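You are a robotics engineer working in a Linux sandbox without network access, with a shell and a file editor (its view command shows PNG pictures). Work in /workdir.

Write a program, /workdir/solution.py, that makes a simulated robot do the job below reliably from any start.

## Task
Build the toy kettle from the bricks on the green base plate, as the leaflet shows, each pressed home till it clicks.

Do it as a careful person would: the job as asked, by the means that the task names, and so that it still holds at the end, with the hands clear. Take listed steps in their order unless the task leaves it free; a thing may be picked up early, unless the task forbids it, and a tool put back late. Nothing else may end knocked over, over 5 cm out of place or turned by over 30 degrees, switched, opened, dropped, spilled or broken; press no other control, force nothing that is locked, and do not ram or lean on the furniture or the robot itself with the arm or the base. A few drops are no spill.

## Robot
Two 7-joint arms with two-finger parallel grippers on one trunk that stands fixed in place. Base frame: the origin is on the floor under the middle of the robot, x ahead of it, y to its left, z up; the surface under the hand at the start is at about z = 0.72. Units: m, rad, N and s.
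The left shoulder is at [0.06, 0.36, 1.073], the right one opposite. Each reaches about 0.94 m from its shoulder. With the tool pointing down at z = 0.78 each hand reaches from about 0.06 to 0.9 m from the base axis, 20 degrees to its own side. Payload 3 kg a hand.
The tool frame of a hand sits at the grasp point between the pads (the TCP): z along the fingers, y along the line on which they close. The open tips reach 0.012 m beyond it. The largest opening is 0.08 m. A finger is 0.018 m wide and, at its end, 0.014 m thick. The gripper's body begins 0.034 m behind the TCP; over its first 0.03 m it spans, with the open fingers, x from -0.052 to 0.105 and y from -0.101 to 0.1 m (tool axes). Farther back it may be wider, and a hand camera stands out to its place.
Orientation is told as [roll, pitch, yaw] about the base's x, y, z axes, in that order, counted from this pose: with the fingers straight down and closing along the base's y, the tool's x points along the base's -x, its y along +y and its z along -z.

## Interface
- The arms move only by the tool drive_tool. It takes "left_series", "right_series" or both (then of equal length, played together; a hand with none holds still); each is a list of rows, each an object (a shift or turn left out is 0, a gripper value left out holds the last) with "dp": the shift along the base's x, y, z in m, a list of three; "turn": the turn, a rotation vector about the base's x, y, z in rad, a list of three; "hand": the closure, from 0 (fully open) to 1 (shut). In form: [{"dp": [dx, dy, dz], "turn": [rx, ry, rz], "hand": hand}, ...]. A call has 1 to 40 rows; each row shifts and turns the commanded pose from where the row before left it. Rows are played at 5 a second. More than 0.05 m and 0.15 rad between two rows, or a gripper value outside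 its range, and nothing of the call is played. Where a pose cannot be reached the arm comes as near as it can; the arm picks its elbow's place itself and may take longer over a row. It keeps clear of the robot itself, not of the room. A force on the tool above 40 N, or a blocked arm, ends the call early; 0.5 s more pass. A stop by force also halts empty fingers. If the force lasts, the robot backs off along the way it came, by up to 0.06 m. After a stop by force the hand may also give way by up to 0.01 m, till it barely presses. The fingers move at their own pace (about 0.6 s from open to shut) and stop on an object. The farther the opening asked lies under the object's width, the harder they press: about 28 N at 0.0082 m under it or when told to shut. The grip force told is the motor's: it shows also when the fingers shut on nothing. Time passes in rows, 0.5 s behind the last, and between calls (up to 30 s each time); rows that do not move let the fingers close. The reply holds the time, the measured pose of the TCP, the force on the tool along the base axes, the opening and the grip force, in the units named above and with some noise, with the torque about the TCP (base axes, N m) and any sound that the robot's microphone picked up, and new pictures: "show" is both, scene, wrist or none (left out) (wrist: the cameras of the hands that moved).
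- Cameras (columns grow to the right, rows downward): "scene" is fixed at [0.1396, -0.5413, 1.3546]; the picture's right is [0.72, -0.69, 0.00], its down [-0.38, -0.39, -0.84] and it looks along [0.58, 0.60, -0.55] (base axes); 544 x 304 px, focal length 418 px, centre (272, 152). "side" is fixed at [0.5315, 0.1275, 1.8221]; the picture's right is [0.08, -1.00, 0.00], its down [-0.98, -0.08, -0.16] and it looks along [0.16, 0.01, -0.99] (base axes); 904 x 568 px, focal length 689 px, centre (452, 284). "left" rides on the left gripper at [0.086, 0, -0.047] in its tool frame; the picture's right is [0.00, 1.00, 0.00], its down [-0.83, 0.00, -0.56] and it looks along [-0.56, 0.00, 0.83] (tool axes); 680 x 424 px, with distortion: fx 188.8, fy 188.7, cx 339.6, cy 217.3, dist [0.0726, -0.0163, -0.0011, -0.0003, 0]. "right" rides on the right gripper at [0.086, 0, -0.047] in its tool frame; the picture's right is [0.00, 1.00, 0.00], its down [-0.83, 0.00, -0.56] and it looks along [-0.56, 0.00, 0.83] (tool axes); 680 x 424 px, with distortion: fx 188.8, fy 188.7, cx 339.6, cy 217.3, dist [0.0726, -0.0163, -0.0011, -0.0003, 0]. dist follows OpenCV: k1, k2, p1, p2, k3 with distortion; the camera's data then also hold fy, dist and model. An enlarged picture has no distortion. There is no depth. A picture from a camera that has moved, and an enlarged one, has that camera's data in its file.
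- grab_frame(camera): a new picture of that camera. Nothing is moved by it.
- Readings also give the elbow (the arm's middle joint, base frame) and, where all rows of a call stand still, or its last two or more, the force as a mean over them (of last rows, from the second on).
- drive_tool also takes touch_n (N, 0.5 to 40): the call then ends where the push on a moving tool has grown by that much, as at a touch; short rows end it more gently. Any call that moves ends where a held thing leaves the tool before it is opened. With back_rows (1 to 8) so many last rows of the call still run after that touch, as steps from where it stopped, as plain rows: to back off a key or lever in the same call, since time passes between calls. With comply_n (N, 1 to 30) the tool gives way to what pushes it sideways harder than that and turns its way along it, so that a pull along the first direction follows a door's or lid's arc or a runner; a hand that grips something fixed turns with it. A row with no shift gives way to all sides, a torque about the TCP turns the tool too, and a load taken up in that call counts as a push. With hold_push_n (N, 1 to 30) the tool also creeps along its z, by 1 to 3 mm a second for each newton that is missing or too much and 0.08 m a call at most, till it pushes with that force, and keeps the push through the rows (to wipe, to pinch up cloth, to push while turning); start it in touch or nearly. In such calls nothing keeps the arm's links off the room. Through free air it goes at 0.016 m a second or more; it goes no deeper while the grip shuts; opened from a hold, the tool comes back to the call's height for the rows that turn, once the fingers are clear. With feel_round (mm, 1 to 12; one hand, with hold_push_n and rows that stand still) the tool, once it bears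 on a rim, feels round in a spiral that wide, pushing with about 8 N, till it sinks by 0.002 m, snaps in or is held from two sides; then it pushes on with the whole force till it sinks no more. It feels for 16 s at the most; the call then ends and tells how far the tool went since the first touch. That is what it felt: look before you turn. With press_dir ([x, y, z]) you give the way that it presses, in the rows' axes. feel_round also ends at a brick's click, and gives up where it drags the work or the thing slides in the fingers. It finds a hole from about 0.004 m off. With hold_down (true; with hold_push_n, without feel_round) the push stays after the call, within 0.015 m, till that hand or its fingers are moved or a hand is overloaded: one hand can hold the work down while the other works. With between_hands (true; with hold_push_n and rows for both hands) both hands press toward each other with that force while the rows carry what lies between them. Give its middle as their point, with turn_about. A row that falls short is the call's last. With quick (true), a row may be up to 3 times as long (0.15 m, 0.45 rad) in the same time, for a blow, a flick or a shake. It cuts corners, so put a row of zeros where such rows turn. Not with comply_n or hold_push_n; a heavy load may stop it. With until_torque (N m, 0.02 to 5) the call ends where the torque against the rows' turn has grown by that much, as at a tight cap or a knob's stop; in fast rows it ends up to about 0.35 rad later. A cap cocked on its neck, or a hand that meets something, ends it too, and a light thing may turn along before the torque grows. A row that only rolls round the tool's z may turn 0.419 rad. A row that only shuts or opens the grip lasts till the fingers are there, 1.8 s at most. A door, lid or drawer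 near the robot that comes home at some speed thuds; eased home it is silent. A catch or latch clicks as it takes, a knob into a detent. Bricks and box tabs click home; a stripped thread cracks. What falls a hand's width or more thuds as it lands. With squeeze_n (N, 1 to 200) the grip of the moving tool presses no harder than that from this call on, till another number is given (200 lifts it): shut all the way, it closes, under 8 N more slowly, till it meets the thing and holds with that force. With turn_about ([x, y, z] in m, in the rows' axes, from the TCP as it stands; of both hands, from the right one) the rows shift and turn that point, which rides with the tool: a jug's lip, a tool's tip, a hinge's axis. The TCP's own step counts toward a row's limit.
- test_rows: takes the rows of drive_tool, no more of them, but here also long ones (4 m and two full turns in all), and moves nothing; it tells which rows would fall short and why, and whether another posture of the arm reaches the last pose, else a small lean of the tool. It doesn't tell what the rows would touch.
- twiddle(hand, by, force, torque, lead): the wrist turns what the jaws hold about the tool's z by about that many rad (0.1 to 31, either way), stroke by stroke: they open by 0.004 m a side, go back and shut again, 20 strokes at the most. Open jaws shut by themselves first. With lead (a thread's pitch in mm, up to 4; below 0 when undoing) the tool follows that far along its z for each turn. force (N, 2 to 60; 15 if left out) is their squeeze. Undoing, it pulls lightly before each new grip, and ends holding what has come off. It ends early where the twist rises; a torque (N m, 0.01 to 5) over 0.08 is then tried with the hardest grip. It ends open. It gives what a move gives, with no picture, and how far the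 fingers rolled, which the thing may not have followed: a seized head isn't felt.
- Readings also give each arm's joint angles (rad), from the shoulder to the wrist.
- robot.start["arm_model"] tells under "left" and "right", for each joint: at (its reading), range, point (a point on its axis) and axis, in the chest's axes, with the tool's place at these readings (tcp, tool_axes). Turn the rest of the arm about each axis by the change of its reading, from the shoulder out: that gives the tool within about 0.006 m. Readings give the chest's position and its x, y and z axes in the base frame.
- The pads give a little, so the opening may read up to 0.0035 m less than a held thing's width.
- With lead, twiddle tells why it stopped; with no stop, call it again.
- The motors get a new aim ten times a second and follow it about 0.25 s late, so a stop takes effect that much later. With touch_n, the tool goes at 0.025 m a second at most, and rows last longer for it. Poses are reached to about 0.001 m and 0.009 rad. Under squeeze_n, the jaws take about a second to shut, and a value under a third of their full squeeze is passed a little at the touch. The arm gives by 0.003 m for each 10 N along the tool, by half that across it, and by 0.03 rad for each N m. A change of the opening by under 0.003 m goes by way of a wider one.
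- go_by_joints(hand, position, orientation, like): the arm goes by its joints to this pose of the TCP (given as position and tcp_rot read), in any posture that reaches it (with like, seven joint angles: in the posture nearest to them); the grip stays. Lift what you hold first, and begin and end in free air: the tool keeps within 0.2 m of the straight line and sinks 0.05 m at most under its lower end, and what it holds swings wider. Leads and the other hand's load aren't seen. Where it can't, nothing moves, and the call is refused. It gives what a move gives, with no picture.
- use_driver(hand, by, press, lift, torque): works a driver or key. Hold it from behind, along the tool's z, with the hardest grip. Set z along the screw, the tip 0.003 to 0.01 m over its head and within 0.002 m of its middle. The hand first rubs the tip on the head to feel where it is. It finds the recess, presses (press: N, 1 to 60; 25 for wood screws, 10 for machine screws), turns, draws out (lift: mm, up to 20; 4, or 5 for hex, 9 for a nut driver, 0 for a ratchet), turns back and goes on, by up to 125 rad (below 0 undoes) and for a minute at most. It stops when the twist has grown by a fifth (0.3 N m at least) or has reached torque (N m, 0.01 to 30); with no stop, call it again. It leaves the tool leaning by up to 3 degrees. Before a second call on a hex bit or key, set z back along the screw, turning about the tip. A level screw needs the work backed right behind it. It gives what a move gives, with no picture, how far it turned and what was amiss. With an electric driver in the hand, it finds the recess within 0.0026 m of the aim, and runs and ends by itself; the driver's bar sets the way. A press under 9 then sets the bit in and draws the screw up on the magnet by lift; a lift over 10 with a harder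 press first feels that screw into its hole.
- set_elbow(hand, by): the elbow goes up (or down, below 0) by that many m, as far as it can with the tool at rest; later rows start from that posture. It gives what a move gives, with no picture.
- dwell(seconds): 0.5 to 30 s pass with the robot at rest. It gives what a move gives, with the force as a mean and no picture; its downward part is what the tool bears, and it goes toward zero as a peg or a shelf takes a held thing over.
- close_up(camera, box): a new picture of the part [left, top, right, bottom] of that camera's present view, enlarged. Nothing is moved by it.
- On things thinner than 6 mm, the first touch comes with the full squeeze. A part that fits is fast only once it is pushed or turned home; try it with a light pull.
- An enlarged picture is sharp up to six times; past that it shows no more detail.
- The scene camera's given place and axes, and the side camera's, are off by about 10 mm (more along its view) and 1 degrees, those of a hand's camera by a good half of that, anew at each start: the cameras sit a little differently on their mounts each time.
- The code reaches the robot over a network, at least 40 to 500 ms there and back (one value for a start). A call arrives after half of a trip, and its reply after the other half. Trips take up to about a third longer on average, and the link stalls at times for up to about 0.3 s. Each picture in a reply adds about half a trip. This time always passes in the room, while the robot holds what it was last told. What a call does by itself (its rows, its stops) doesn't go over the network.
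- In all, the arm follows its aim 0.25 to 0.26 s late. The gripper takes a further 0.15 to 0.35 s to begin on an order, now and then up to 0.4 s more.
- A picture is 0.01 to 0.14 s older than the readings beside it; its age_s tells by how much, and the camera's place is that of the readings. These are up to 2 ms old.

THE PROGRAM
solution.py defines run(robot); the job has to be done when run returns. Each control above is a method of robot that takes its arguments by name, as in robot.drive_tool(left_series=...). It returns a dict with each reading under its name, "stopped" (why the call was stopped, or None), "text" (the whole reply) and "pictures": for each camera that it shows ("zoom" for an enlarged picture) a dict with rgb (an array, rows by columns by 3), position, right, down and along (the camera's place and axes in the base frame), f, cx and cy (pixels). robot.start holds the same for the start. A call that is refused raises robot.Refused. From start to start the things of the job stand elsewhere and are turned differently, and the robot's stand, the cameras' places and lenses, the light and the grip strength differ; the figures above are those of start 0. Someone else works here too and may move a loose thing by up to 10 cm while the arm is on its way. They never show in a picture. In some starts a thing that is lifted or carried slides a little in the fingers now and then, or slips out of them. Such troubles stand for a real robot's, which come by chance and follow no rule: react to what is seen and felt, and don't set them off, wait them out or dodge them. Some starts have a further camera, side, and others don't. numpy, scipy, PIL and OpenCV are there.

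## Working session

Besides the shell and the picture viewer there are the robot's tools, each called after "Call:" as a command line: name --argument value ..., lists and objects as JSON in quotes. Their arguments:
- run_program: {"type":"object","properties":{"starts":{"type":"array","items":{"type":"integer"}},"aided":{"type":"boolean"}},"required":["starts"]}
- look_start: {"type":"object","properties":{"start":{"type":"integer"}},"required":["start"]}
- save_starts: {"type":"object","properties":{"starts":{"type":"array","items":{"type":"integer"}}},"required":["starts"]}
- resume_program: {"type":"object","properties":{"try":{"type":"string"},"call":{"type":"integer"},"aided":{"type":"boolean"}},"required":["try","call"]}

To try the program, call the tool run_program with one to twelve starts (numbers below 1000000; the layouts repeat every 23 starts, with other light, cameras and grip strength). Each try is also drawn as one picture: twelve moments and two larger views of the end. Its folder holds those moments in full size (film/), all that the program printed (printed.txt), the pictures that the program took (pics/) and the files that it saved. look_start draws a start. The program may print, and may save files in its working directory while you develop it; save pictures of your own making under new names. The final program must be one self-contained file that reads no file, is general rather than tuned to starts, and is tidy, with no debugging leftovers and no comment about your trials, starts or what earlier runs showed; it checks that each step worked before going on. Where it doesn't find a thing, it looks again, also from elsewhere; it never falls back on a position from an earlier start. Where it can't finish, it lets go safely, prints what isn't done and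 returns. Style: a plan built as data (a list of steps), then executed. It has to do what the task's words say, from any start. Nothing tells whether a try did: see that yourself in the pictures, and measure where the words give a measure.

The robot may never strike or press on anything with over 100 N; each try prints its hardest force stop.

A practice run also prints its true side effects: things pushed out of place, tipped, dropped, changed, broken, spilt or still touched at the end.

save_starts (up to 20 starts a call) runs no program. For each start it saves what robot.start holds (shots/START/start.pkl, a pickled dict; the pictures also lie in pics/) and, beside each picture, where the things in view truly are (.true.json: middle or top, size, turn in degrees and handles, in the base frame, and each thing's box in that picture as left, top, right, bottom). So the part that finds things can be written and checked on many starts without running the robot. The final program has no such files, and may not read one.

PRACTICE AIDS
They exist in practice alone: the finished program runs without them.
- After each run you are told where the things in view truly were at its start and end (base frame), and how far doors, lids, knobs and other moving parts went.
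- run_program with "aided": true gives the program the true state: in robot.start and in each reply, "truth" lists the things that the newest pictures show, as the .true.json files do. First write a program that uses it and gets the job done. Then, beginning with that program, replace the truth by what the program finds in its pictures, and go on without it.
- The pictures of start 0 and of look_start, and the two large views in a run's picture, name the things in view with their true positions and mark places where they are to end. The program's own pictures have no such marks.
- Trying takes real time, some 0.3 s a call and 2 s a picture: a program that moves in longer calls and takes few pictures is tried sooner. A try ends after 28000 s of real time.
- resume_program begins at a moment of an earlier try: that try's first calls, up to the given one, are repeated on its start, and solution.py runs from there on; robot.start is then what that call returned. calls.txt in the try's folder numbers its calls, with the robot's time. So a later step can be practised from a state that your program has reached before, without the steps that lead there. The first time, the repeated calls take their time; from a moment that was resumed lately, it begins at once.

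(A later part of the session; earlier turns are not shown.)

```bash
cd /workdir; cat src/g_job.py
```

```text
# ---------------------------------------------------------------------------- the job

TRIES = 8
WIGGLE = 0.0025
SPOUT_RIGHT = rot_z(-np.pi / 2)
AS_GRIPPED = np.array([0.01, 0.0005, 0.0002, 0.005, 0.005, 0.005])
SLID = np.array([0.01, 0.0005, 0.005, 0.005, 0.2, 0.005])
ON_STUDS = np.array([0.001, 0.001, 0.005, 0.001, 0.001, 0.02])
CALIBRATION_VIEWS = {"left": [(20, 0, 0), (-40, 20, 0), (-90, 0, 0), (-135, 0, 0), (-70, -15, -20)],
                     "right": [(40, 0, 0), (100, 0, 0)]}
LOOKOUTS = {"left": [(0.68, 0.30, 0), (0.72, 0.40, -90), (0.68, 0.12, 0), (0.74, 0.22, 80)],
            "right": [(0.68, -0.12, 0), (0.70, -0.26, 90), (0.68, -0.32, 0), (0.70, -0.10, -60)]}
SEARCH_OFFSETS = np.array([(0, 0), (0, 0), (1, 0), (-1, 0), (0, 1), (0, -1), (1, 1), (-1, -1), (1, -1), (-1, 1)]) * 0.0008


def patch_of_table(x, y, level, half_x, half_y):
    return np.array([(x + a * half_x, y + b * half_y, level) for a, b in product((-1, 1), repeat=2)])


class Job:
    def __init__(self, robot):
        self.link = Link(robot)
        self.left, self.right = self.hands = Hand(self.link, "left"), Hand(self.link, "right")
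        self.table = Table(self.left.arm, self.right.arm)
        self.home = None
        self.clicks_due = {}

    # ------------------------------------------------------------------------ getting about

    def rest_pose(self, hand):
        return tool_pose([0.66, 0.39 * hand.arm.sign, self.table.level + 0.22], 0)

    def travel(self, hand, goal, opening=None):
        other = self.right if hand is self.left else self.left
        if np.linalg.norm(other.pose[:3, 3] - self.rest_pose(other)[:3, 3]) > 0.03:
            self.move(other, self.rest_pose(other))
        if abs(hand.elbow_error) > ELBOW_PLAY and not hand.held and hand.reaching_out:
            hand.rise(max(self.table.level + 0.16 - hand.aim[2, 3], 0.0))
            hand.tuck_elbow()
        self.move(hand, goal, opening)

    def move(self, hand, goal, opening=None):
        opening = None if hand.held else opening
        widest = max(hand.opening, opening or 0.0)
        first, *rest = self.table.route(hand.arm, hand.aim, goal, widest, hand.held)
        if first[2, 3] > hand.aim[2, 3] + 0.002 and opening is not None:
            hand.follow([first])
        hand.follow([first, *rest], opening)

    def lookout(self, hand, number):
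        x, y, yaw = LOOKOUTS[hand.side][number]
        self.travel(hand, tool_pose([x, y, self.table.level + 0.25], np.radians(yaw)), WIDEST)
        return hand.look(patch_of_table(0.76, y, self.table.level, 0.2, 0.25))

    # ------------------------------------------------------------------------ looking

    def sight_plate(self):
        """The base plate as seen from the first lookout that shows it."""
        for number, hand in product(range(4), [hand for hand in self.hands if not hand.held]):
            plate = find_plate(self.lookout(hand, number), self.table.level, self.table.built, FAIR)
            if plate:
                return plate
        raise Setback("the base plate is nowhere to be seen")

    def calibrate_cameras(self):
        table = self.table
        plate, sightings = self.sight_plate(), []
        plate.pose[2, 3] = table.level
        for hand in self.hands:
            for angles in CALIBRATION_VIEWS[hand.side]:
                self.travel(hand, hand.facing(plate.centre, 0.24, *np.radians(angles)))
                view = hand.look(plate.hull, 0.025)
                seen = find_plate(view, table.level, least=0.7)
                if seen:
                    sightings.append((hand.side, view, seen))
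        sides = [side for side, _, _ in sightings]
        if sides.count("left") < 4 or "right" not in sides:
            raise Setback("too few good views of the base plate")
        seats, pose, misfit = calibrate(sightings)
        if misfit > 0.9:
            raise Setback("the views of the base plate disagree")
        for hand in self.hands:
            hand.seat = seats[hand.side]
        table.level = pose[2, 3]
        table.plate = self.home = Part(BASE, pose).turned_like(SPOUT_RIGHT).pose

    def locate_leaflet(self):
        table = self.table
        for ahead, apart in ((0.68, 0.15), (0.62, 0.10), (0.66, 0.22)):
            views = []
            for hand in self.hands[::-1]:
                y = table.plate[1, 3] + hand.arm.sign * apart
                self.travel(hand, tool_pose([ahead, y, table.level + 0.24], 0, np.radians(-30)), WIDEST)
                views.append(hand.look(patch_of_table(1.05, table.plate[1, 3], table.level + 0.05, 0.2, 0.3), 0.05))
            table.leaflet = find_leaflet(views, table.level, Part(BASE, table.plate))
            if table.leaflet is not None:
                table.fixed = leaflet_points(table.leaflet)
                table.edge = find_table_edge(self.lookout(self.left, 0), table.level)
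                return
        raise Setback("the leaflet is nowhere to be seen")

    @property
    def screens(self):
        return [leaflet_points(self.table.leaflet, 0.03)]

    def parts_in(self, view, least=SURE):
        return find_parts(view, self.table.level, self.table.model, self.screens, self.table.loose, least)

    def inspect(self, hand, points, margin):
        """Look closely at a place, and bring the list of loose parts up to date with what is there."""
        table = self.table
        view = hand.look(points, margin)
        found = self.parts_in(view)
        unseen = [part for part in table.loose if not any(part.overlaps(other) for other in found)
                  and not (view.shows(part, 0.9, table.model) and view.share(part) < 0.2)]
        wanted = [brick.shape for brick in table.wanted]
        table.loose = []
        for part in found + unseen:
            if part.shape in wanted:
                wanted.remove(part.shape)
                table.loose.append(part)
        return [part for part in found if part in table.loose]

    def scan(self, number, thorough):
        """Look for missing parts from one lookout of each hand."""
        table = self.table
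        for hand in self.hands:
            if not table.missing:
                return
            for hint in self.parts_in(self.lookout(hand, number), LIKELY):
                if not any(hint.shape is part.shape and hint.overlaps(part) for part in table.loose):
                    self.inspect(hand, hint.hull, 0.03)
            middle = LOOKOUTS[hand.side][number][1]
            for x, y in product((0.84, 0.74, 0.64), middle + np.array([0, -0.13, 0.13])):
                if thorough and table.missing:
                    self.inspect(hand, patch_of_table(x, y, table.level + 0.01, 0.07, 0.085), 0.0)

    def suspect_places(self, shape, number):
        """Where a part may have fallen: where its colour shows with no known cause, and on the model."""
        table = self.table
        spots = []
        for hand in self.hands:
            view = self.lookout(hand, number)
            mask = unexplained(view, shape.colour, table.model + table.loose, self.screens)
            for patch in patches(view, mask) if shape.colour != "white" else ():
                spot = view.on_level(np.argwhere(patch).mean(axis=0)[::-1], table.level + 0.012)
                if (table.edge < spot[0] < 1.0 and abs(spot[1]) < 0.65
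                        and all(np.linalg.norm(spot - other) > 0.04 for other in spots)):
                    spots.append(spot)
        places = [patch_of_table(*spot, *[shape.half[0]] * 2) for spot in spots[:3]]
        on_model = not spots or min(np.linalg.norm(spot - table.plate[:3, 3]) for spot in spots) < 0.12
        places.insert(0 if on_model else len(places), np.vstack([part.hull for part in table.model]))
        return places

    def search_fallen(self, number):
        """Look from all round for missing parts that lie askew or on other things."""
        table = self.table
        for shape in table.missing:
            for points in self.suspect_places(shape, number):
                middle = (points.min(axis=0) + points.max(axis=0)) / 2
                hand = self.left if middle[1] > -0.05 else self.right
                views = []
                for yaw in np.radians(np.array([60, -5, -70, -135]) - 20 * number) * hand.arm.sign:
                    tool = hand.facing(middle, 0.23, yaw, np.radians(-12))
                    if table.free(hand.arm, tool, WIDEST, table.obstacles(), 0.03):
                        self.travel(hand, tool, WIDEST)
                        views.append(hand.look(points, 0.04))
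                stray = find_stray(views, shape, table.level, table.model + table.loose, self.screens)
                if stray:
                    table.loose.append(stray)
                    break

    def survey(self):
        """Look from one place after another until all loose parts are known."""
        self.scan(0, thorough=False)
        for number in range(4):
            self.scan(number, thorough=True)
            if number < 2:
                self.search_fallen(number)
        if self.table.missing:
            raise Setback(f"the {self.table.missing[0].name} is nowhere to be seen")

    def measure_model(self, view, others=(), doubtful=None):
        """Take the model's pose from a view, which has to show it close to where it was expected."""
        table = self.table
        others, bricks = [*others, *table.loose], [brick for brick in table.built if brick is not doubtful]
        seen = fit(view, model(table.plate, bricks), others, reach=0.004)
        studs_aside = (seen.pose @ frame([x, y, 0]) for x, y in ((PITCH, 0), (-PITCH, 0), (0, PITCH), (0, -PITCH)))
        print("model", round(seen.quality, 2))
        if seen.quality < FAIR or any(fit(view, model(pose, bricks), others).evidence > seen.evidence + 20
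                                      for pose in studs_aside):
            raise Setback("the model is not where it was")
        table.plate = levelled(seen.pose, table.level)

    def check_model(self, hand):
        view = hand.look(np.vstack([part.hull for part in self.table.model]))
        self.measure_model(view, [Part(hand.held.shape, view.tool @ hand.held.pose)] if hand.held else [])

    def refind_model(self):
        """Find the model anew, wherever it has got to. Returns its shift."""
        table, hand = self.table, self.right if self.left.held else self.left
        before = seen = Part(BASE, table.plate)
        for _ in range(3):
            yaw = heading(seen.turned_like(rot_z(-hand.arm.sign * np.pi / 2)).pose)
            self.travel(hand, hand.facing(seen.centre, 0.24, yaw))
            seen = find_plate(hand.look(seen.hull, 0.06), table.level, table.built, FAIR)
            if seen:
                table.plate = levelled((seen if table.built else seen.turned_like(SPOUT_RIGHT)).pose, table.level)
                self.check_model(hand)
                return table.plate[:3, 3] - before.pose[:3, 3]
            seen = self.sight_plate()
        raise Setback("the model cannot be made out")

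    # ------------------------------------------------------------------------ handling

    def look_again(self, hand, part):
        """The part as a close look shows it now, or None if it is gone."""
        found = self.inspect(hand, part.hull, 0.035)
        found = [seen for seen in found if seen.shape is part.shape and seen.overlaps(part)]
        if found or (part.stray and part in self.table.loose):
            return found[0] if found else part
        self.table.loose = [other for other in self.table.loose if other is not part]
        return None

    def take(self, hand, part, grip):
        table, name = self.table, part.shape.name
        self.travel(hand, shifted(part.pose @ grip.before, HOVER * UP), grip.opening)
        seen = self.look_again(hand, part)
        if not seen:
            raise Setback(f"the {name} is not where it was")
        pose = seen.turned_like(part.pose[:3, :3]).pose
        tool, up = pose @ grip.before, top_side(seen)
        if (angle_between(pose, part.pose) > 0.2 or hand.arm.posture(tool)[0] < 0.002
                or gripper_gap(tool, grip.opening, table.obstacles(seen)) < 0.0005):
            raise Setback(f"the {name} lies otherwise than it seemed")
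        above = np.ptp(seen.hull @ up) + 0.004
        hand.follow([shifted(tool, above * up)])
        landed = hand.lower(above, 5.0, 0.004, up)
        table.loose.remove(seen)
        if landed:
            if hand.pose[2, 3] > tool[2, 3] + 0.004:
                raise Setback(f"the fingers landed on something at the {name}")
            hand.rise(0.001)
        hand.set_fingers(0.0)
        if not grip.width - 0.005 < hand.opening < grip.width + 0.004:
            raise Setback(f"the fingers missed the {name}")
        miss = apply(inverse(hand.pose), tool[:3, 3]) * [1, 0, 1]
        hand.held = Part(part.shape, frame(miss) @ inverse(grip.after))

    def lay(self, hand, place):
        """Lay the held part on the table. If it is then not seen there, the next survey finds it."""
        laid = Part(hand.held.shape, place)
        self.travel(hand, shifted(place @ inverse(hand.held.pose), 0.034 * UP))
        self.inspect(hand, laid.hull, 0.02)
        if footprint_gap(laid, self.table.loose) < 0.004:
            raise Setback("the place for the part is no longer free")
        hand.lower(0.034 + 0.004, 3.0, 0.003)
        hand.let_go()
        if place[2, 2] > 0.99:
            self.table.loose.append(laid)
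        self.look_again(hand, laid)

    def slide_plate(self, goal):
        """Slide the model over the table under the fingertips."""
        table, hand = self.table, self.left
        for _ in range(3):
            shift = goal[:3, 3] - table.plate[:3, 3]
            if np.linalg.norm(shift) < 0.012:
                return
            touch = next(filter(None, (table.sliding_touch(share * shift) for share in (1, 0.85, 0.7, 0.5))), None)
            if not touch:
                raise Setback("there is no place to touch the model")
            on_plate = inverse(table.plate) @ touch[0]
            self.travel(hand, shifted(touch[0], HOVER * UP), touch[1])
            self.check_model(hand)
            tool = table.plate @ on_plate
            while not hand.arm.reaches(shifted(tool, shift), 0.008):
                shift = 0.9 * shift
            hand.follow([shifted(tool, 0.008 * UP)])
            if not hand.lower(0.014, 3.0):
                raise Setback("the fingertips missed the model")
            pushed = shifted(hand.aim, -0.003 * UP)
            hand.play([pushed, *hand.arm.between(pushed, shifted(pushed, shift), 0.005, 0.1)])
            table.plate = shifted(table.plate, (hand.pose[:3, 3] - tool[:3, 3]) * [1, 1, 0])
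            table.forget_strays()
            hand.rise(HOVER)
            self.refind_model()

    def make_ready(self):
        """Lay parts within easy reach, and draw the plate in where it lies too far out."""
        table = self.table
        for _ in range(3 * len(table.wanted) + 6):
            self.survey()
            awkward = table.awkward()
            relays = ((part, table.relay(part, brick)) for part, brick in awkward)
            part, relay = next(((part, relay) for part, relay in relays if relay), (None, None))
            if relay:
                arm, grip, place = relay
                hand = self.left if arm is table.builder else self.right
                self.take(hand, part, grip)
                self.lay(hand, place)
            elif table.plate_way():
                if any(footprint_gap(part, table.plate_way()[1:]) < 0.002 for part in table.loose if not part.stray):
                    raise Setback("parts lie in the way of the base plate")
                self.slide_plate(table.working_place())
            elif any(part.stray and footprint_gap(part, table.model) < 0.06 for part, _ in awkward):
                table.extra_spare += 0.04
                if table.extra_spare > 0.13:
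                    raise Setback("a part that fell by the model cannot be reached")
            else:
                return
        raise Setback("the parts do not get within reach")

    # ------------------------------------------------------------------------ building

    def measure_load(self, view):
        """See how the part sits in the fingers; it may have slid there."""
        hand = self.left

        def fitted(x, z, pitch, freedom):
            pose = view.tool @ frame([x, 0, z], rot([0, pitch, 0])) @ hand.held.pose
            return fit(view, [Part(hand.held.shape, pose)], self.table.model, freedom, view.tool[:3, :3], 0.002)

        seen, slid = fitted(0, 0, 0, AS_GRIPPED), [fitted(0, 0, 0, SLID)]
        if max(seen.quality, slid[0].quality) < 0.7:
            slid += [fitted(*slide, SLID) for slide in product(np.arange(-3, 4) * 0.004, (0, 0.004, 0.008), (-0.2, 0, 0.2))]
        seen = max([seen, *slid], key=lambda part: part.quality + 0.07 * (part is seen))
        if seen.quality < SURE:
            raise Setback(f"the {seen.shape.name} is not as it should be in the fingers")
        hand.held = replace(seen, pose=inverse(view.tool) @ seen.pose)
        return seen

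    def look_at_load(self, *parts):
        hand = self.left
        load = Part(hand.held.shape, hand.pose @ hand.held.pose)
        return hand.look(np.vstack([part.hull for part in (load, *parts)]), 0.018)

    def aim_at(self, *parts):
        view = self.look_at_load(*parts)
        self.measure_model(view, [self.measure_load(view)])

    def model_hangs(self, brick):
        """After a small lift: whether the model came along. If not, the aim is taken anew."""
        table, view = self.table, self.look_at_load(brick.on(self.table.plate))
        load = self.measure_load(view)
        lift = load.pose[:3, 3] - brick.on(table.plate).pose[:3, 3] - ENGAGED * UP
        seen = max((fit(view, model(shifted(table.plate, share * lift), table.built), [load], ANY_WAY, reach=0.004)
                    for share in (0, 1)), key=lambda part: part.quality)
        if seen.quality < SURE or brick.on(seen.pose).pose[2, 3] - brick.on(table.plate).pose[2, 3] > lift[2] / 2:
            return True
        self.measure_model(view, [load])
        return False

    def seat(self, brick):
        """Bring the held part on to its studs, and press it down as far as the grip allows."""
        table, hand = self.table, self.left
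        beside = [other for other in table.built if other.layer == brick.layer
                  and footprint_gap(brick.on(table.plate), [other.on(table.plate)]) < 0.002]
        away = sum(np.sign(brick.column - other.column) for other in beside) * 0.0025
        above = max([other.shape.height for other in beside], default=0.0) + STUD_HEIGHT + 0.006
        top = max(part.hull[:, 2].max() for part in table.model) - brick.on(table.plate).pose[2, 3]

        def tool(height, along=0.0, across=0.0):
            place = shifted(brick.on(table.plate).pose, table.plate[:3, :3] @ [along, across, height])
            return place @ inverse(hand.held.pose)

        if np.linalg.norm(difference(hand.aim, tool(ENGAGED)) * [1, 1, 1, 0.03, 0.03, 0.03]) > 0.004:
            self.travel(hand, tool(top + 0.024, away))
            self.aim_at(*table.model)
            hand.follow([tool(above, away)])
            self.aim_at(brick.on(table.plate))
            if beside:
                hand.follow([tool(above, away)])
                if hand.lower(above - STUD_HEIGHT - 0.003, 3.0, 0.004):
                    raise Setback(f"the {brick.shape.name} met something on its way down")
        for along, across in SEARCH_OFFSETS:
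            hand.follow([tool(STUD_HEIGHT + 0.0015, along, across)])
            height = hand.press(20.0, 0.0015, tool(0)[2, 3], WIGGLE)
            print("seat", brick.shape.name, self.clicked(brick), round(height * 1e3, 2))
            if self.clicked(brick) or height < ENGAGED / 2:
                return
            hand.follow([tool(STUD_HEIGHT + 0.005)])
            if self.model_hangs(brick):
                hand.lower(0.012, 5.0)
                return
        raise Setback(f"the {brick.shape.name} does not find its studs")

    def clicked(self, brick):
        return self.link.clicks >= self.clicks_due[brick]

    def over(self, brick, height, along=0.0):
        """The tool with its tips at a height over a brick's place."""
        return brick.on(self.table.plate).pose @ tool_pose([brick.grip + along, 0, height + TIP], np.pi * brick.turned)

    def stands_proud(self, brick):
        """Whether a brick that was set is seen higher than its place."""
        table, hand = self.table, self.left
        self.travel(hand, self.over(brick, brick.tips + HOVER))
        view = hand.look(np.vstack([part.hull for part in table.model]))
        self.measure_model(view, [brick.on(table.plate)], brick)
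        place = brick.on(table.plate)
        seen = max((fit(view, [replace(place, pose=shifted(place.pose, z * UP))], table.model[:-1], ON_STUDS, reach=0.002)
                    for z in (0, ENGAGED)), key=lambda part: part.quality)
        off = seen.pose[:3, 3] - place.pose[:3, 3]
        print("stands", brick.shape.name, round(seen.quality, 2), off * 1e3)
        if seen.quality < FAIR or np.linalg.norm(off[:2]) > 0.002:
            table.built.remove(brick)
            raise Setback(f"the {brick.shape.name} is not in its place")
        return off[2] > ENGAGED / 2

    def press_home(self, brick):
        """Press a part that sits on its studs with the closed fingertips, here and there, until it clicks."""
        hand, top = self.left, brick.shape.box[1, 2]
        end = np.clip(brick.shape.half[0] - PITCH, 0.0, 2 * PITCH)
        for along in (0.0, -end, end, 0.0):
            hand.follow([self.over(brick, top + 0.012, along)], 0.0)
            hand.follow([self.over(brick, top + 0.005, along)])
            height = hand.press(37.0 if end > PITCH else 25.0, 0.002, self.over(brick, top)[2, 3])
            print("home", brick.shape.name, self.clicked(brick), round(height * 1e3, 2))
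            hand.rise(0.012)
            if self.clicked(brick) and height < ENGAGED / 2:
                return

    def build(self, brick):
        table, hand = self.table, self.left
        if brick not in table.built:
            self.make_ready()
            pick = table.direct_pick(brick, table.loose, table.plate)
            if not pick:
                raise Setback(f"the {brick.shape.name} cannot be reached")
            self.take(hand, *pick)
            self.clicks_due.setdefault(brick, max(self.link.clicks, len(table.built)) + 1)
            self.seat(brick)
            table.built.append(brick)
            hand.let_go()
        if not self.stands_proud(brick) and self.clicked(brick):
            return
        self.press_home(brick)
        if self.stands_proud(brick):
            table.built.remove(brick)
            table.loose.append(Part(brick.shape, shifted(brick.on(table.plate).pose, ENGAGED * UP), stray=True))
            raise Setback(f"the {brick.shape.name} does not go down")
        if not self.clicked(brick):
            raise Setback(f"the {brick.shape.name} does not click")

    def put_plate_back(self):
        if np.linalg.norm(self.home[:2, 3] - self.table.plate[:2, 3]) > 0.03:
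            self.slide_plate(self.home)

    def withdraw(self):
        for hand in self.hands:
            self.move(hand, self.rest_pose(hand), WIDEST)

    # ------------------------------------------------------------------------ after a setback

    def get_clear(self):
        for hand in self.hands:
            if hand.pose[2, 3] < self.table.level + 0.12:
                if hand.held:
                    hand.rise(HOVER)
                else:
                    hand.let_go()

    def empty_hands(self):
        for hand in self.hands:
            if hand.held:
                self.lay(hand, self.table.parking(hand.arm, hand.aim, hand.held, hand.opening))

    def recover(self):
        """Get clear, see where the model is, and lay down what is held."""
        self.get_clear()
        if self.table.plate is not None:
            jump = self.refind_model()
            if np.linalg.norm(jump) > 0.002:
                self.table.forget_strays()
            if np.linalg.norm(jump) > 0.03:
                self.home = shifted(self.home, jump)
        self.empty_hands()

    def give_up(self):
        for action in (self.get_clear, self.empty_hands):
            with suppress(Setback):
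                action()
        for hand in self.hands:
            with suppress(Setback):
                if hand.held:
                    hand.lower(hand.pose[2, 3] - self.table.level, 3.0, 0.004)
                    hand.let_go()
                self.move(hand, self.rest_pose(hand), WIDEST)


PLAN = [
    ("calibrate the hand cameras on the base plate", Job.calibrate_cameras, ()),
    ("locate the leaflet", Job.locate_leaflet, ()),
    ("find the loose parts", Job.survey, ()),
    ("bring the parts and the plate within reach", Job.make_ready, ()),
    *((f"set the {brick.shape.name} at column {brick.column + 1}", Job.build, (brick,)) for brick in KETTLE),
    ("slide the model back to where the plate lay", Job.put_plate_back, ()),
    ("take the hands away", Job.withdraw, ()),
]


def run(robot):
    job = Job(robot)
    for number, (name, action, arguments) in enumerate(PLAN):
        for attempt in range(TRIES):
            try:
                if attempt:
                    job.recover()
                action(job, *arguments)
                break
            except Setback as setback:
                print(f"Setback while trying to {name}: {setback}")
        else:
            job.give_up()
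            print("Not done:", "; ".join(name for name, _, _ in PLAN[number:]))
            return
    print("The kettle is built.")
```

```bash
cd /workdir; cat src/e_planning.py
```

```text
# ---------------------------------------------------------------------------- the gripper and its reach

DOWN = np.diag([-1.0, 1.0, -1.0])
TIP, PAD, FINGER, WIDEST = 0.0124, 0.0092, 0.015, 0.08
FLANGE, WRIST_OFFSET, ARM_LENGTH = 0.207, 0.088, 0.719
ROLL_MIDDLE, ROLL_RANGE = np.radians(-45), np.radians(152)
HAND_BOXES = np.array([((-0.020, -0.102, -0.046), (0.020, 0.102, -0.034)),
                       ((-0.031, -0.104, -0.100), (0.031, 0.104, -0.044)),
                       ((-0.054, -0.030, -0.095), (0.000, 0.030, -0.044)),
                       ((0.000, -0.018, -0.095), (0.112, 0.018, -0.038)),
                       ((-0.055, -0.055, -0.300), (0.055, 0.055, -0.095))])


def tool_pose(position, yaw, pitch=0.0, roll=0.0):
    """The camera looks along the yaw; a pitch points the fingers back, under the camera."""
    return frame(position, rot_z(yaw) @ rot([0, pitch, 0]) @ rot([roll, 0, 0]) @ DOWN)


def finger_boxes(opening):
    inner = opening / 2
    boxes = np.array([((-PAD, inner, -0.008), (PAD, inner + FINGER, TIP)),
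                      ((-0.010, inner, -0.016), (0.010, inner + 0.020, -0.008)),
                      ((-0.011, inner, -0.034), (0.011, inner + 0.026, -0.016))])
    return np.vstack([boxes, np.sort(boxes * [1, -1, 1], axis=1)])


def box_gap(pose, boxes, points):
    """The least distance, up to 0.05 m, between some points and boxes given by two corners."""
    local = apply(inverse(pose), points)
    local = local[np.all((local > boxes.min(axis=(0, 1)) - 0.05) & (local < boxes.max(axis=(0, 1)) + 0.05), axis=1)]
    outside = np.maximum(np.maximum(boxes[:, 0] - local[:, None], local[:, None] - boxes[:, 1]), 0)
    return np.sqrt(np.min(np.sum(outside ** 2, axis=2), initial=0.05 ** 2))


def gripper_gap(tool, opening, points):
    return box_gap(tool, np.vstack([finger_boxes(opening), HAND_BOXES]), points)


def lowest(pose, boxes):
    up = pose[2, :3]
    return pose[2, 3] + np.minimum(boxes[:, 0] * up, boxes[:, 1] * up).sum(axis=1).min()


def swing_and_yaw(tool):
    axis = np.cross(-UP, tool[:3, 2])
    swing = unit(axis) * np.arcsin(min(np.linalg.norm(axis), 1.0))
    return swing, heading(rot(-swing) @ tool[:3, :3] @ DOWN)


@dataclass(eq=False)
class Arm:
    side: str
    shoulder: np.ndarray

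    @property
    def sign(self):
        return 1 if self.side == "left" else -1

    def outward(self, point):
        return unit((point - self.shoulder) * [1, 1, 0])

    def posture(self, tool):
        """The reach that is left over at a pose, and the wrist's roll from the middle of its range."""
        fingers = tool[:3, 2]
        flange = tool[:3, 3] - FLANGE * fingers - self.shoulder
        across = flange - flange @ fingers * fingers
        spare = ARM_LENGTH - np.hypot(flange @ fingers, np.linalg.norm(across) - WRIST_OFFSET)
        roll = np.arctan2(across @ tool[:3, 1], across @ tool[:3, 0]) + np.pi
        return spare, wrap(self.sign * roll - ROLL_MIDDLE)

    def elbow_lean(self, tool, elbow):
        """How far the elbow would lean away from the trunk with the wrist's roll in the middle."""
        line = unit(tool[:3, 3] - FLANGE * tool[:3, 2] - self.shoulder)
        left = unit(np.cross(UP, line))
        lean = np.arctan2(self.sign * (elbow - self.shoulder) @ left, (elbow - self.shoulder) @ np.cross(line, left))
        return lean + 0.11 * self.posture(tool)[1]

    def reaches(self, tool, spare=0.006):
        left_over, roll = self.posture(tool)
        return left_over > spare and abs(roll) < ROLL_RANGE

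    def between(self, start, goal, stride, turn):
        """Poses on the straight way to a goal, turning the way round that the wrist allows."""
        (swing, yaw), (goal_swing, goal_yaw) = swing_and_yaw(start), swing_and_yaw(goal)
        first, last = self.outward(start[:3, 3]), self.outward(goal[:3, 3])
        rolled = self.sign * (self.posture(goal)[1] - self.posture(start)[1]) + np.arcsin(np.cross(first, last)[2])
        spin = rolled + wrap(goal_yaw - yaw - rolled)
        shift = goal[:3, 3] - start[:3, 3]
        count = max(np.linalg.norm(shift) / stride, (abs(spin) + np.linalg.norm(goal_swing - swing)) / turn)
        shares = np.linspace(0, 1, max(int(np.ceil(count - 1e-6)), 1) + 1)[1:]
        return [frame(start[:3, 3] + s * shift, rot(swing + s * (goal_swing - swing)) @ rot_z(yaw + s * spin) @ DOWN)
                for s in shares]


# ---------------------------------------------------------------------------- planning

SIDE_ROOM = 0.005
BUILDING_SPARE = 0.016
EASY_SPARE = 0.028
STEEPEST = (-20, 44)    # the pitches, in degrees, at which the gripper's body still clears the table
LIES = rot(np.pi * np.array([(0, 0, 0), (0.5, 0, 0), (-0.5, 0, 0), (0, 0.5, 0), (0, -0.5, 0), (1, 0, 0)]))


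class Setback(Exception):
    """Something went other than planned; the step may be tried again."""


@dataclass(frozen=True, eq=False)
class Grip:
    """A way to take a part: the tool's pose in the part's frame before and after the fingers close."""
    before: np.ndarray
    after: np.ndarray
    width: float
    opening: float
    cost: float = 0.0


def leaflet_points(pose, above=0.0):
    """Points on the leaflet's sheet and on the sides of its stand."""
    across, up = np.linspace(-0.5, 0.5, 43) * LEAFLET_WIDTH, np.arange(above, LEAFLET_LENGTH + 0.005, 0.01)
    sheet = [[x, 0, 0] + v * LEAFLET_RISE for x, v in product(across, up)]
    sides = [[x, y, v * LEAFLET_RISE[2]] for x, v in product(across[[0, -1]], up)
             for y in np.arange(v * LEAFLET_RISE[1], LEAFLET_DEPTH, 0.012)]
    return apply(pose, np.vstack([sheet, sides]))


@cache
def carrying_grips(shape, face=0, stray=False):
    """The ways to take a part that lies on some face only to lay it elsewhere, the plainest first."""
    *half, height = np.abs(LIES[face] @ np.ptp(shape.box, axis=0)) * [0.5, 0.5, 1]
    lying = frame(shape.box.mean(axis=0) - height / 2 * LIES[face][2], LIES[face].T)
    long, thin = max(half) > 2 * PITCH, height < 0.012
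    pitches = (*STEEPEST[not stray:], -12, 0, 12, 20, 28, 36)
    skews = (0,) if long else (0, -15, 15, -28, 28)
    rolls = (0,) if thin or face else (0, -10, 10, -18, 18)
    lifts = [lift for lift in (0, 0.002, 0.006, 0.01) if lift < height - 0.008] if stray else (0,)
    grips = []
    for quarter in range(4):
        along, width = half[quarter % 2], 2 * half[1 - quarter % 2]
        room = max(along - 0.006 - 0.006 * long, 0.0)
        slides = np.linspace(-room, room, 7 if long else 3 if room > 0.005 else 1)
        on_toe = shape.sloped and abs((LIES[face].T @ rot_z(quarter * np.pi / 2))[0, 1]) > 0.5
        for slide, pitch, skew, roll in product(slides, pitches, skews, rolls):
            tilts, turn = np.radians([pitch, roll]), np.radians(skew)
            extent = width * np.cos(turn) + 2 * along * abs(np.sin(turn)) + height * abs(np.sin(tilts[1]))
            opening = extent + 2 * SIDE_ROOM
            if opening > WIDEST or (roll and skew):
                continue
            yaws = quarter * np.pi / 2 + np.array([turn, 0])
            poses = [tool_pose(rot_z(yaw) @ [slide, 0, 0], yaw, *tilts) for yaw in yaws]
            rise = (0.0015 if thin or on_toe or roll else 0.003) - lowest(poses[0], finger_boxes(opening))
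            cost = abs(pitch) / 12 + abs(skew) / 9 + abs(roll) / 3 + 1.5 * abs(slide) / max(along, 0.01) + 2 * on_toe
            for lift in lifts[:2 if on_toe or roll else None]:
                before, after = (lying @ shifted(pose, (rise + lift) * UP) for pose in poses)
                grips.append(Grip(before, after, width, opening, cost + 100 * lift))
    return sorted(grips, key=lambda grip: grip.cost)


def face_down(part):
    return int(np.argmax(LIES[:, 2] @ part.pose[2, :3]))


def top_side(part):
    return part.pose[:3, :3] @ LIES[face_down(part)][2]


def righted(part, hold, width):
    """The pose over the origin, as upright as it can be, in which to let go a part that has the tool at hold."""
    face = face_down(part)
    poses = [frame(axes=LIES[face])]
    poses += [tool_pose((0, 0, 0), 0, np.radians(pitch)) @ inverse(hold) for pitch in STEEPEST if face]
    part = Part(part.shape, max(poses, key=lambda pose: round(pose[2, 2], 3)))
    tool = part.pose @ hold
    floor = min(part.hull[:, 2].min(), lowest(tool, finger_boxes(width)), lowest(tool, HAND_BOXES) - 0.009)
    return shifted(part.pose, -np.r_[part.centre[:2], floor])


@dataclass
class Table:
    """What is known of the table, and the plans that follow from it."""
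    builder: Arm
    helper: Arm
    level: float = 0.72
    edge: float = None
    plate: np.ndarray = None
    leaflet: np.ndarray = None
    fixed: np.ndarray = field(default_factory=lambda: np.zeros((0, 3)))
    loose: list = field(default_factory=list)
    built: list = field(default_factory=list)
    extra_spare: float = 0.0

    @property
    def wanted(self):
        return [brick for brick in KETTLE if brick not in self.built]

    @property
    def missing(self):
        """The shapes of which fewer are known than are wanted."""
        return list(Counter(brick.shape for brick in self.wanted) - Counter(part.shape for part in self.loose))

    @property
    def model(self):
        return [] if self.plate is None else model(self.plate, self.built)

    def forget_strays(self):
        self.loose = [part for part in self.loose if not part.stray]

    def obstacles(self, without=None, standing=None):
        parts = self.loose + (standing or self.model)
        return np.vstack([self.fixed, *(part.skin for part in parts if part is not without)])

    def free(self, arm, tool, opening, obstacles, gap=0.003):
        return (arm.reaches(tool) and lowest(tool, HAND_BOXES) > self.level + 0.008
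                and gripper_gap(tool, opening, obstacles) > gap)

    def can_lay(self, arm, tool, width, obstacles):
        return (arm.reaches(tool, 0.015) and tool[:3, 2] @ arm.outward(tool[:3, 3]) > -0.05
                and self.free(arm, tool, width + 2 * SIDE_ROOM, obstacles, 0.008))

    def working_place(self):
        """Where the plate has to lie for the building hand to reach all that is still to be set."""
        def spare(plate):
            tools = (brick.on(plate).pose @ tool_pose([brick.grip, 0, brick.tips + TIP], 0) for brick in self.wanted)
            return min((self.builder.posture(tool)[0] for tool in tools), default=1.0)

        place = self.plate
        if spare(place) < BUILDING_SPARE + self.extra_spare:
            while (spare(place) < EASY_SPARE + self.extra_spare + 0.004 * len(self.wanted) ** 0.5
                   and place[0, 3] > self.edge + 0.075):
                place = shifted(place, -0.004 * self.builder.outward(place[:3, 3]))
        return place if np.linalg.norm(place - self.plate) > 0.013 else self.plate

    def plate_way(self):
        """The plate at some places between where it lies and where it is needed."""
        shift = self.working_place()[:3, 3] - self.plate[:3, 3]
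        shares = np.linspace(0, 1, int(np.linalg.norm(shift) / 0.015) + 2) if shift.any() else ()
        return [Part(BASE, shifted(self.plate, share * shift)) for share in shares]

    def building_grips(self, brick, plate):
        """The grips with which a brick can be set in its place."""
        place, shape = brick.on(plate).pose, brick.shape
        width = 2 * shape.half[1]
        slides = (0, -PITCH, PITCH) if shape.half[0] > 2 * PITCH else (0,)
        for slide, flipped in product(slides, (False, True)):
            tool = tool_pose([brick.grip + slide, 0, brick.tips + TIP], np.pi * (brick.turned != flipped))
            if self.builder.reaches(place @ tool):
                yield Grip(tool, tool, width, width + 2 * SIDE_ROOM, flipped + 2 * bool(slide))

    def direct_pick(self, brick, parts, plate, gap=0.003):
        """The best (part, grip) by which the building hand takes one of these parts for a brick."""
        standing = model(plate, KETTLE[:KETTLE.index(brick)])
        options = []
        for part in (part for part in parts if part.shape is brick.shape and part.pose[2, 2] > 0.996):
            obstacles = self.obstacles(part, standing)
            for grip, turn in product(self.building_grips(brick, plate), range(part.shape.symmetry)):
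                tool = frame(axes=rot_z(2 * np.pi * turn / part.shape.symmetry)) @ grip.before
                if self.free(self.builder, part.pose @ tool, grip.opening, obstacles, gap):
                    roll = self.builder.posture(part.pose @ tool)[1]
                    swing = angle_between(part.pose @ tool, brick.on(plate).pose @ grip.after)
                    cost = grip.cost + 0.1 * abs(roll) + part.stray * (swing - 1)
                    options.append((cost, part, replace(grip, before=tool)))
        return min(options, key=lambda option: option[0])[1:] if options else None

    def awkward(self):
        """The (part, brick) pairs whose part has to be laid elsewhere before it can be used."""
        plate, way = self.working_place(), self.plate_way()
        unused, unserved = list(self.loose), []
        for brick in self.wanted:
            due = brick is self.wanted[0]
            clear = [part for part in unused if footprint_gap(part, way) > 0.008 and (due or not part.stray)]
            pick = self.direct_pick(brick, clear, plate, 0.003 if due else 0.0045)
            if pick:
                unused.remove(pick[0])
            else:
                unserved.append(brick)
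        pairs = []
        for part in sorted(unused, key=lambda part: -part.centre[2] if part.stray else part.pose[0, 3]):
            brick = next((brick for brick in unserved if brick.shape is part.shape), None)
            if brick:
                unserved.remove(brick)
                pairs.append((part, brick))
        return pairs

    def places_for(self, part):
        """Free poses on the table for a part, the nearest and roomiest first."""
        others = [other for other in self.loose if other is not part] + [Part(BASE, self.plate), *self.plate_way()]
        points = np.vstack([self.fixed[self.fixed[:, 2] < self.level + 0.03], *(other.skin for other in others)])
        nearest = cKDTree(points[:, :2])
        spots = np.array(list(product(self.edge + np.arange(0.024, 0.24, 0.012), np.arange(-0.3, 0.53, 0.015))))
        outline = part.shape.skin[part.shape.skin[:, 2] == 0][::2]
        places = []
        for yaw in np.arange(0, 2 * np.pi, np.radians(22.5)):
            rims = spots[:, None] + (outline @ rot_z(yaw).T)[:, :2]
            gaps = nearest.query(rims, distance_upper_bound=0.045)[0].min(axis=1)
            fits = (gaps > 0.012) & (rims[..., 0].min(axis=1) > self.edge + 0.006)
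            costs = (np.linalg.norm(spots - part.pose[:2, 3], axis=1) + 0.02 * abs(wrap(yaw - heading(part.pose)))
                     + 8 * np.maximum(0.032 - gaps, 0) + np.maximum(self.edge + 0.025 - rims[..., 0].min(axis=1), 0) * 4)
            places += [(cost, spot, yaw) for cost, spot in zip(costs[fits], spots[fits])]
        for _, spot, yaw in sorted(places, key=lambda place: place[0]):
            yield frame([*spot, self.level], rot_z(yaw))

    def relay(self, part, brick):
        """(arm, grip, place) to lay a part where it serves for a brick, or at least nearer to that."""
        if part.stray:
            return self.rescue(part)
        obstacles = self.obstacles(part)
        takes = []
        for arm in (self.builder, self.helper):
            grips = (grip for grip in carrying_grips(part.shape)
                     if self.free(arm, part.pose @ grip.before, grip.opening, obstacles))
            takes += [(arm, grip) for grip in islice(grips, 3)]
        takes.sort(key=lambda take: take[1].cost + 0.5 * (take[0] is self.helper))
        takes = [take for take in takes if take[1].cost < takes[0][1].cost + 2.6]
        plate = self.working_place()
        plain = [grip for grip in carrying_grips(part.shape) if grip.cost == 0]
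        handy = any(arm is self.builder and grip.cost == 0 for arm, grip in takes)
        halfway = None
        for place in self.places_for(part) if takes else ():
            if self.builder.posture(place @ plain[0].before)[0] < 0.02:
                continue
            for arm, grip in takes:
                tool = place @ grip.after
                if self.can_lay(arm, tool, grip.width, obstacles):
                    laid = Part(part.shape, place)
                    after = replace(self, loose=[laid if other is part else other for other in self.loose])
                    if after.direct_pick(brick, [laid], plate, 0.0048):
                        return arm, grip, place
                    if not (halfway or handy) and any(
                            self.free(self.builder, place @ way.before, way.opening, obstacles, 0.008) for way in plain):
                        halfway = arm, grip, place
                    break
        return halfway

    def rescue(self, part):
        """(arm, grip, place) to take a stray part from where it lies and stand it on the open table."""
        obstacles, up = self.obstacles(part), top_side(part)
        takes = []
        for grip in carrying_grips(part.shape, face_down(part), True):
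            tool = part.pose @ grip.before
            arms = [arm for arm in (self.builder, self.helper) if arm.reaches(tool)]
            if arms and tool[2, 2] < -0.6 and lowest(tool, finger_boxes(grip.opening)) > self.level and all(
                    self.free(arms[0], shifted(tool, step * up), grip.opening, obstacles, gap)
                    for step, gap in ((0, 0.001), (0.002, 0.002), (0.012, 0.002), (0.024, 0.002))):
                tight = 1 - ramp(gripper_gap(shifted(tool, 0.003 * up), grip.opening, obstacles), 0.002, 0.005)
                pose = righted(part, grip.after, grip.width)
                cost = grip.cost + 3 * tight + 12 * np.arccos(np.clip(pose[2, 2], -1, 1))
                takes += [(cost + 0.5 * (arm is self.helper), arm, grip, pose) for arm in arms]
        places = [place for place in self.places_for(part) if place[0, 3] > self.edge + 0.05
                  and self.builder.posture(place @ tool_pose([0, 0, TIP], 0))[0] > 0.03] if takes else []
        for (_, arm, grip, pose), place in product(sorted(takes, key=lambda take: take[0])[:20], places):
            if self.can_lay(arm, place @ pose @ grip.after, grip.width, obstacles):
                return arm, grip, place @ pose
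        return None

    def parking(self, arm, tool, held, opening):
        """The nearest place at which a held part can be laid down."""
        obstacles = self.obstacles()
        load = Part(held.shape, tool @ held.pose)
        pose = righted(load, inverse(held.pose), opening)
        for place in self.places_for(load):
            there = place @ pose @ inverse(held.pose)
            if arm.reaches(there, 0.015) and self.free(arm, there, opening + 2 * SIDE_ROOM, obstacles, 0.008):
                return place @ pose
        raise Setback(f"there is no room to lay the {held.shape.name} down")

    def sliding_touch(self, shift):
        """(tool pose, opening) with both fingertips on the model, from which it can be slid by a shift."""
        points = np.vstack([part.hull for part in self.model])
        obstacles = self.obstacles()
        options = []
        for x, y, yaw, opening in product(np.arange(-2, 3) * PITCH, np.arange(-4, 5) * PITCH / 2,
                                          (np.pi / 2, -np.pi / 2), (0.066, 0.034, 0.0)):
            tool = self.plate @ tool_pose([x, y, 0], yaw)
            local = apply(inverse(tool), points)
            tops = [points[(np.abs(local[:, 0]) < PAD - 0.002)
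                           & (np.abs(side * local[:, 1] - (opening + FINGER) / 2) < FINGER / 2 - 0.002), 2]
                    for side in (1, -1)]
            heights = [top.max(initial=0.0) for top in tops]
            tool[2, 3] = heights[0] + TIP
            if (min(heights) > 0 and np.ptp(heights) < 0.001 and self.builder.reaches(shifted(tool, shift), 0.01)
                    and self.builder.reaches(tool, 0.01)
                    and self.free(self.builder, shifted(tool, 0.004 * UP), opening, obstacles)):
                sideways = abs(np.cross(tool[:3, 3] - self.plate[:3, 3], unit(shift))[2])
                options.append((2 * sideways + np.hypot(x, y) - opening / 2, tool, opening))
        return min(options, key=lambda option: option[0])[1:] if options else None

    def route(self, arm, start, goal, opening, held=None):
        """Waypoints over everything to a goal, as low as that allows."""
        obstacles = self.obstacles()

        def clear(tool):
            load = tool @ held.pose if held else None
            return (arm.posture(tool)[0] > 0 and gripper_gap(tool, opening, obstacles) > 0.008
                    and (not held or box_gap(load, held.shape.box[None], obstacles) > 0.012))

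        def underside(tool):
            low = lowest(tool, np.vstack([finger_boxes(opening), HAND_BOXES]))
            return min(low, lowest(tool @ held.pose, held.shape.box[None])) if held else low

        for height in self.level + np.arange(0.033, 0.35, 0.008):
            first, last = (shifted(tool, UP * max(height - underside(tool), 0)) for tool in (start, goal))
            turn_last, turn_first = frame(last[:3, 3], first[:3, :3]), frame(first[:3, 3], last[:3, :3])
            drawn_in = shifted(turn_first, -0.08 * arm.outward(first[:3, 3]))
            for way in ([first, last], [first, turn_last, last], [first, turn_first, last], [first, drawn_in, last]):
                if all(arm.reaches(tool, 0) for tool in way[1:-1]) and all(
                        clear(tool) and underside(tool) > self.level + 0.03
                        for a, b in zip(way, way[1:]) for tool in [a, *arm.between(a, b, 0.012, 0.12)]):
                    return way + [goal]
        raise Setback("no free way for the hand")


def footprint_gap(part, others):
    """How far a part on the table stays from the ground that others cover."""
    return min((box_gap(other.pose, other.shape.box[None], part.skin) for other in others), default=1.0)
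```

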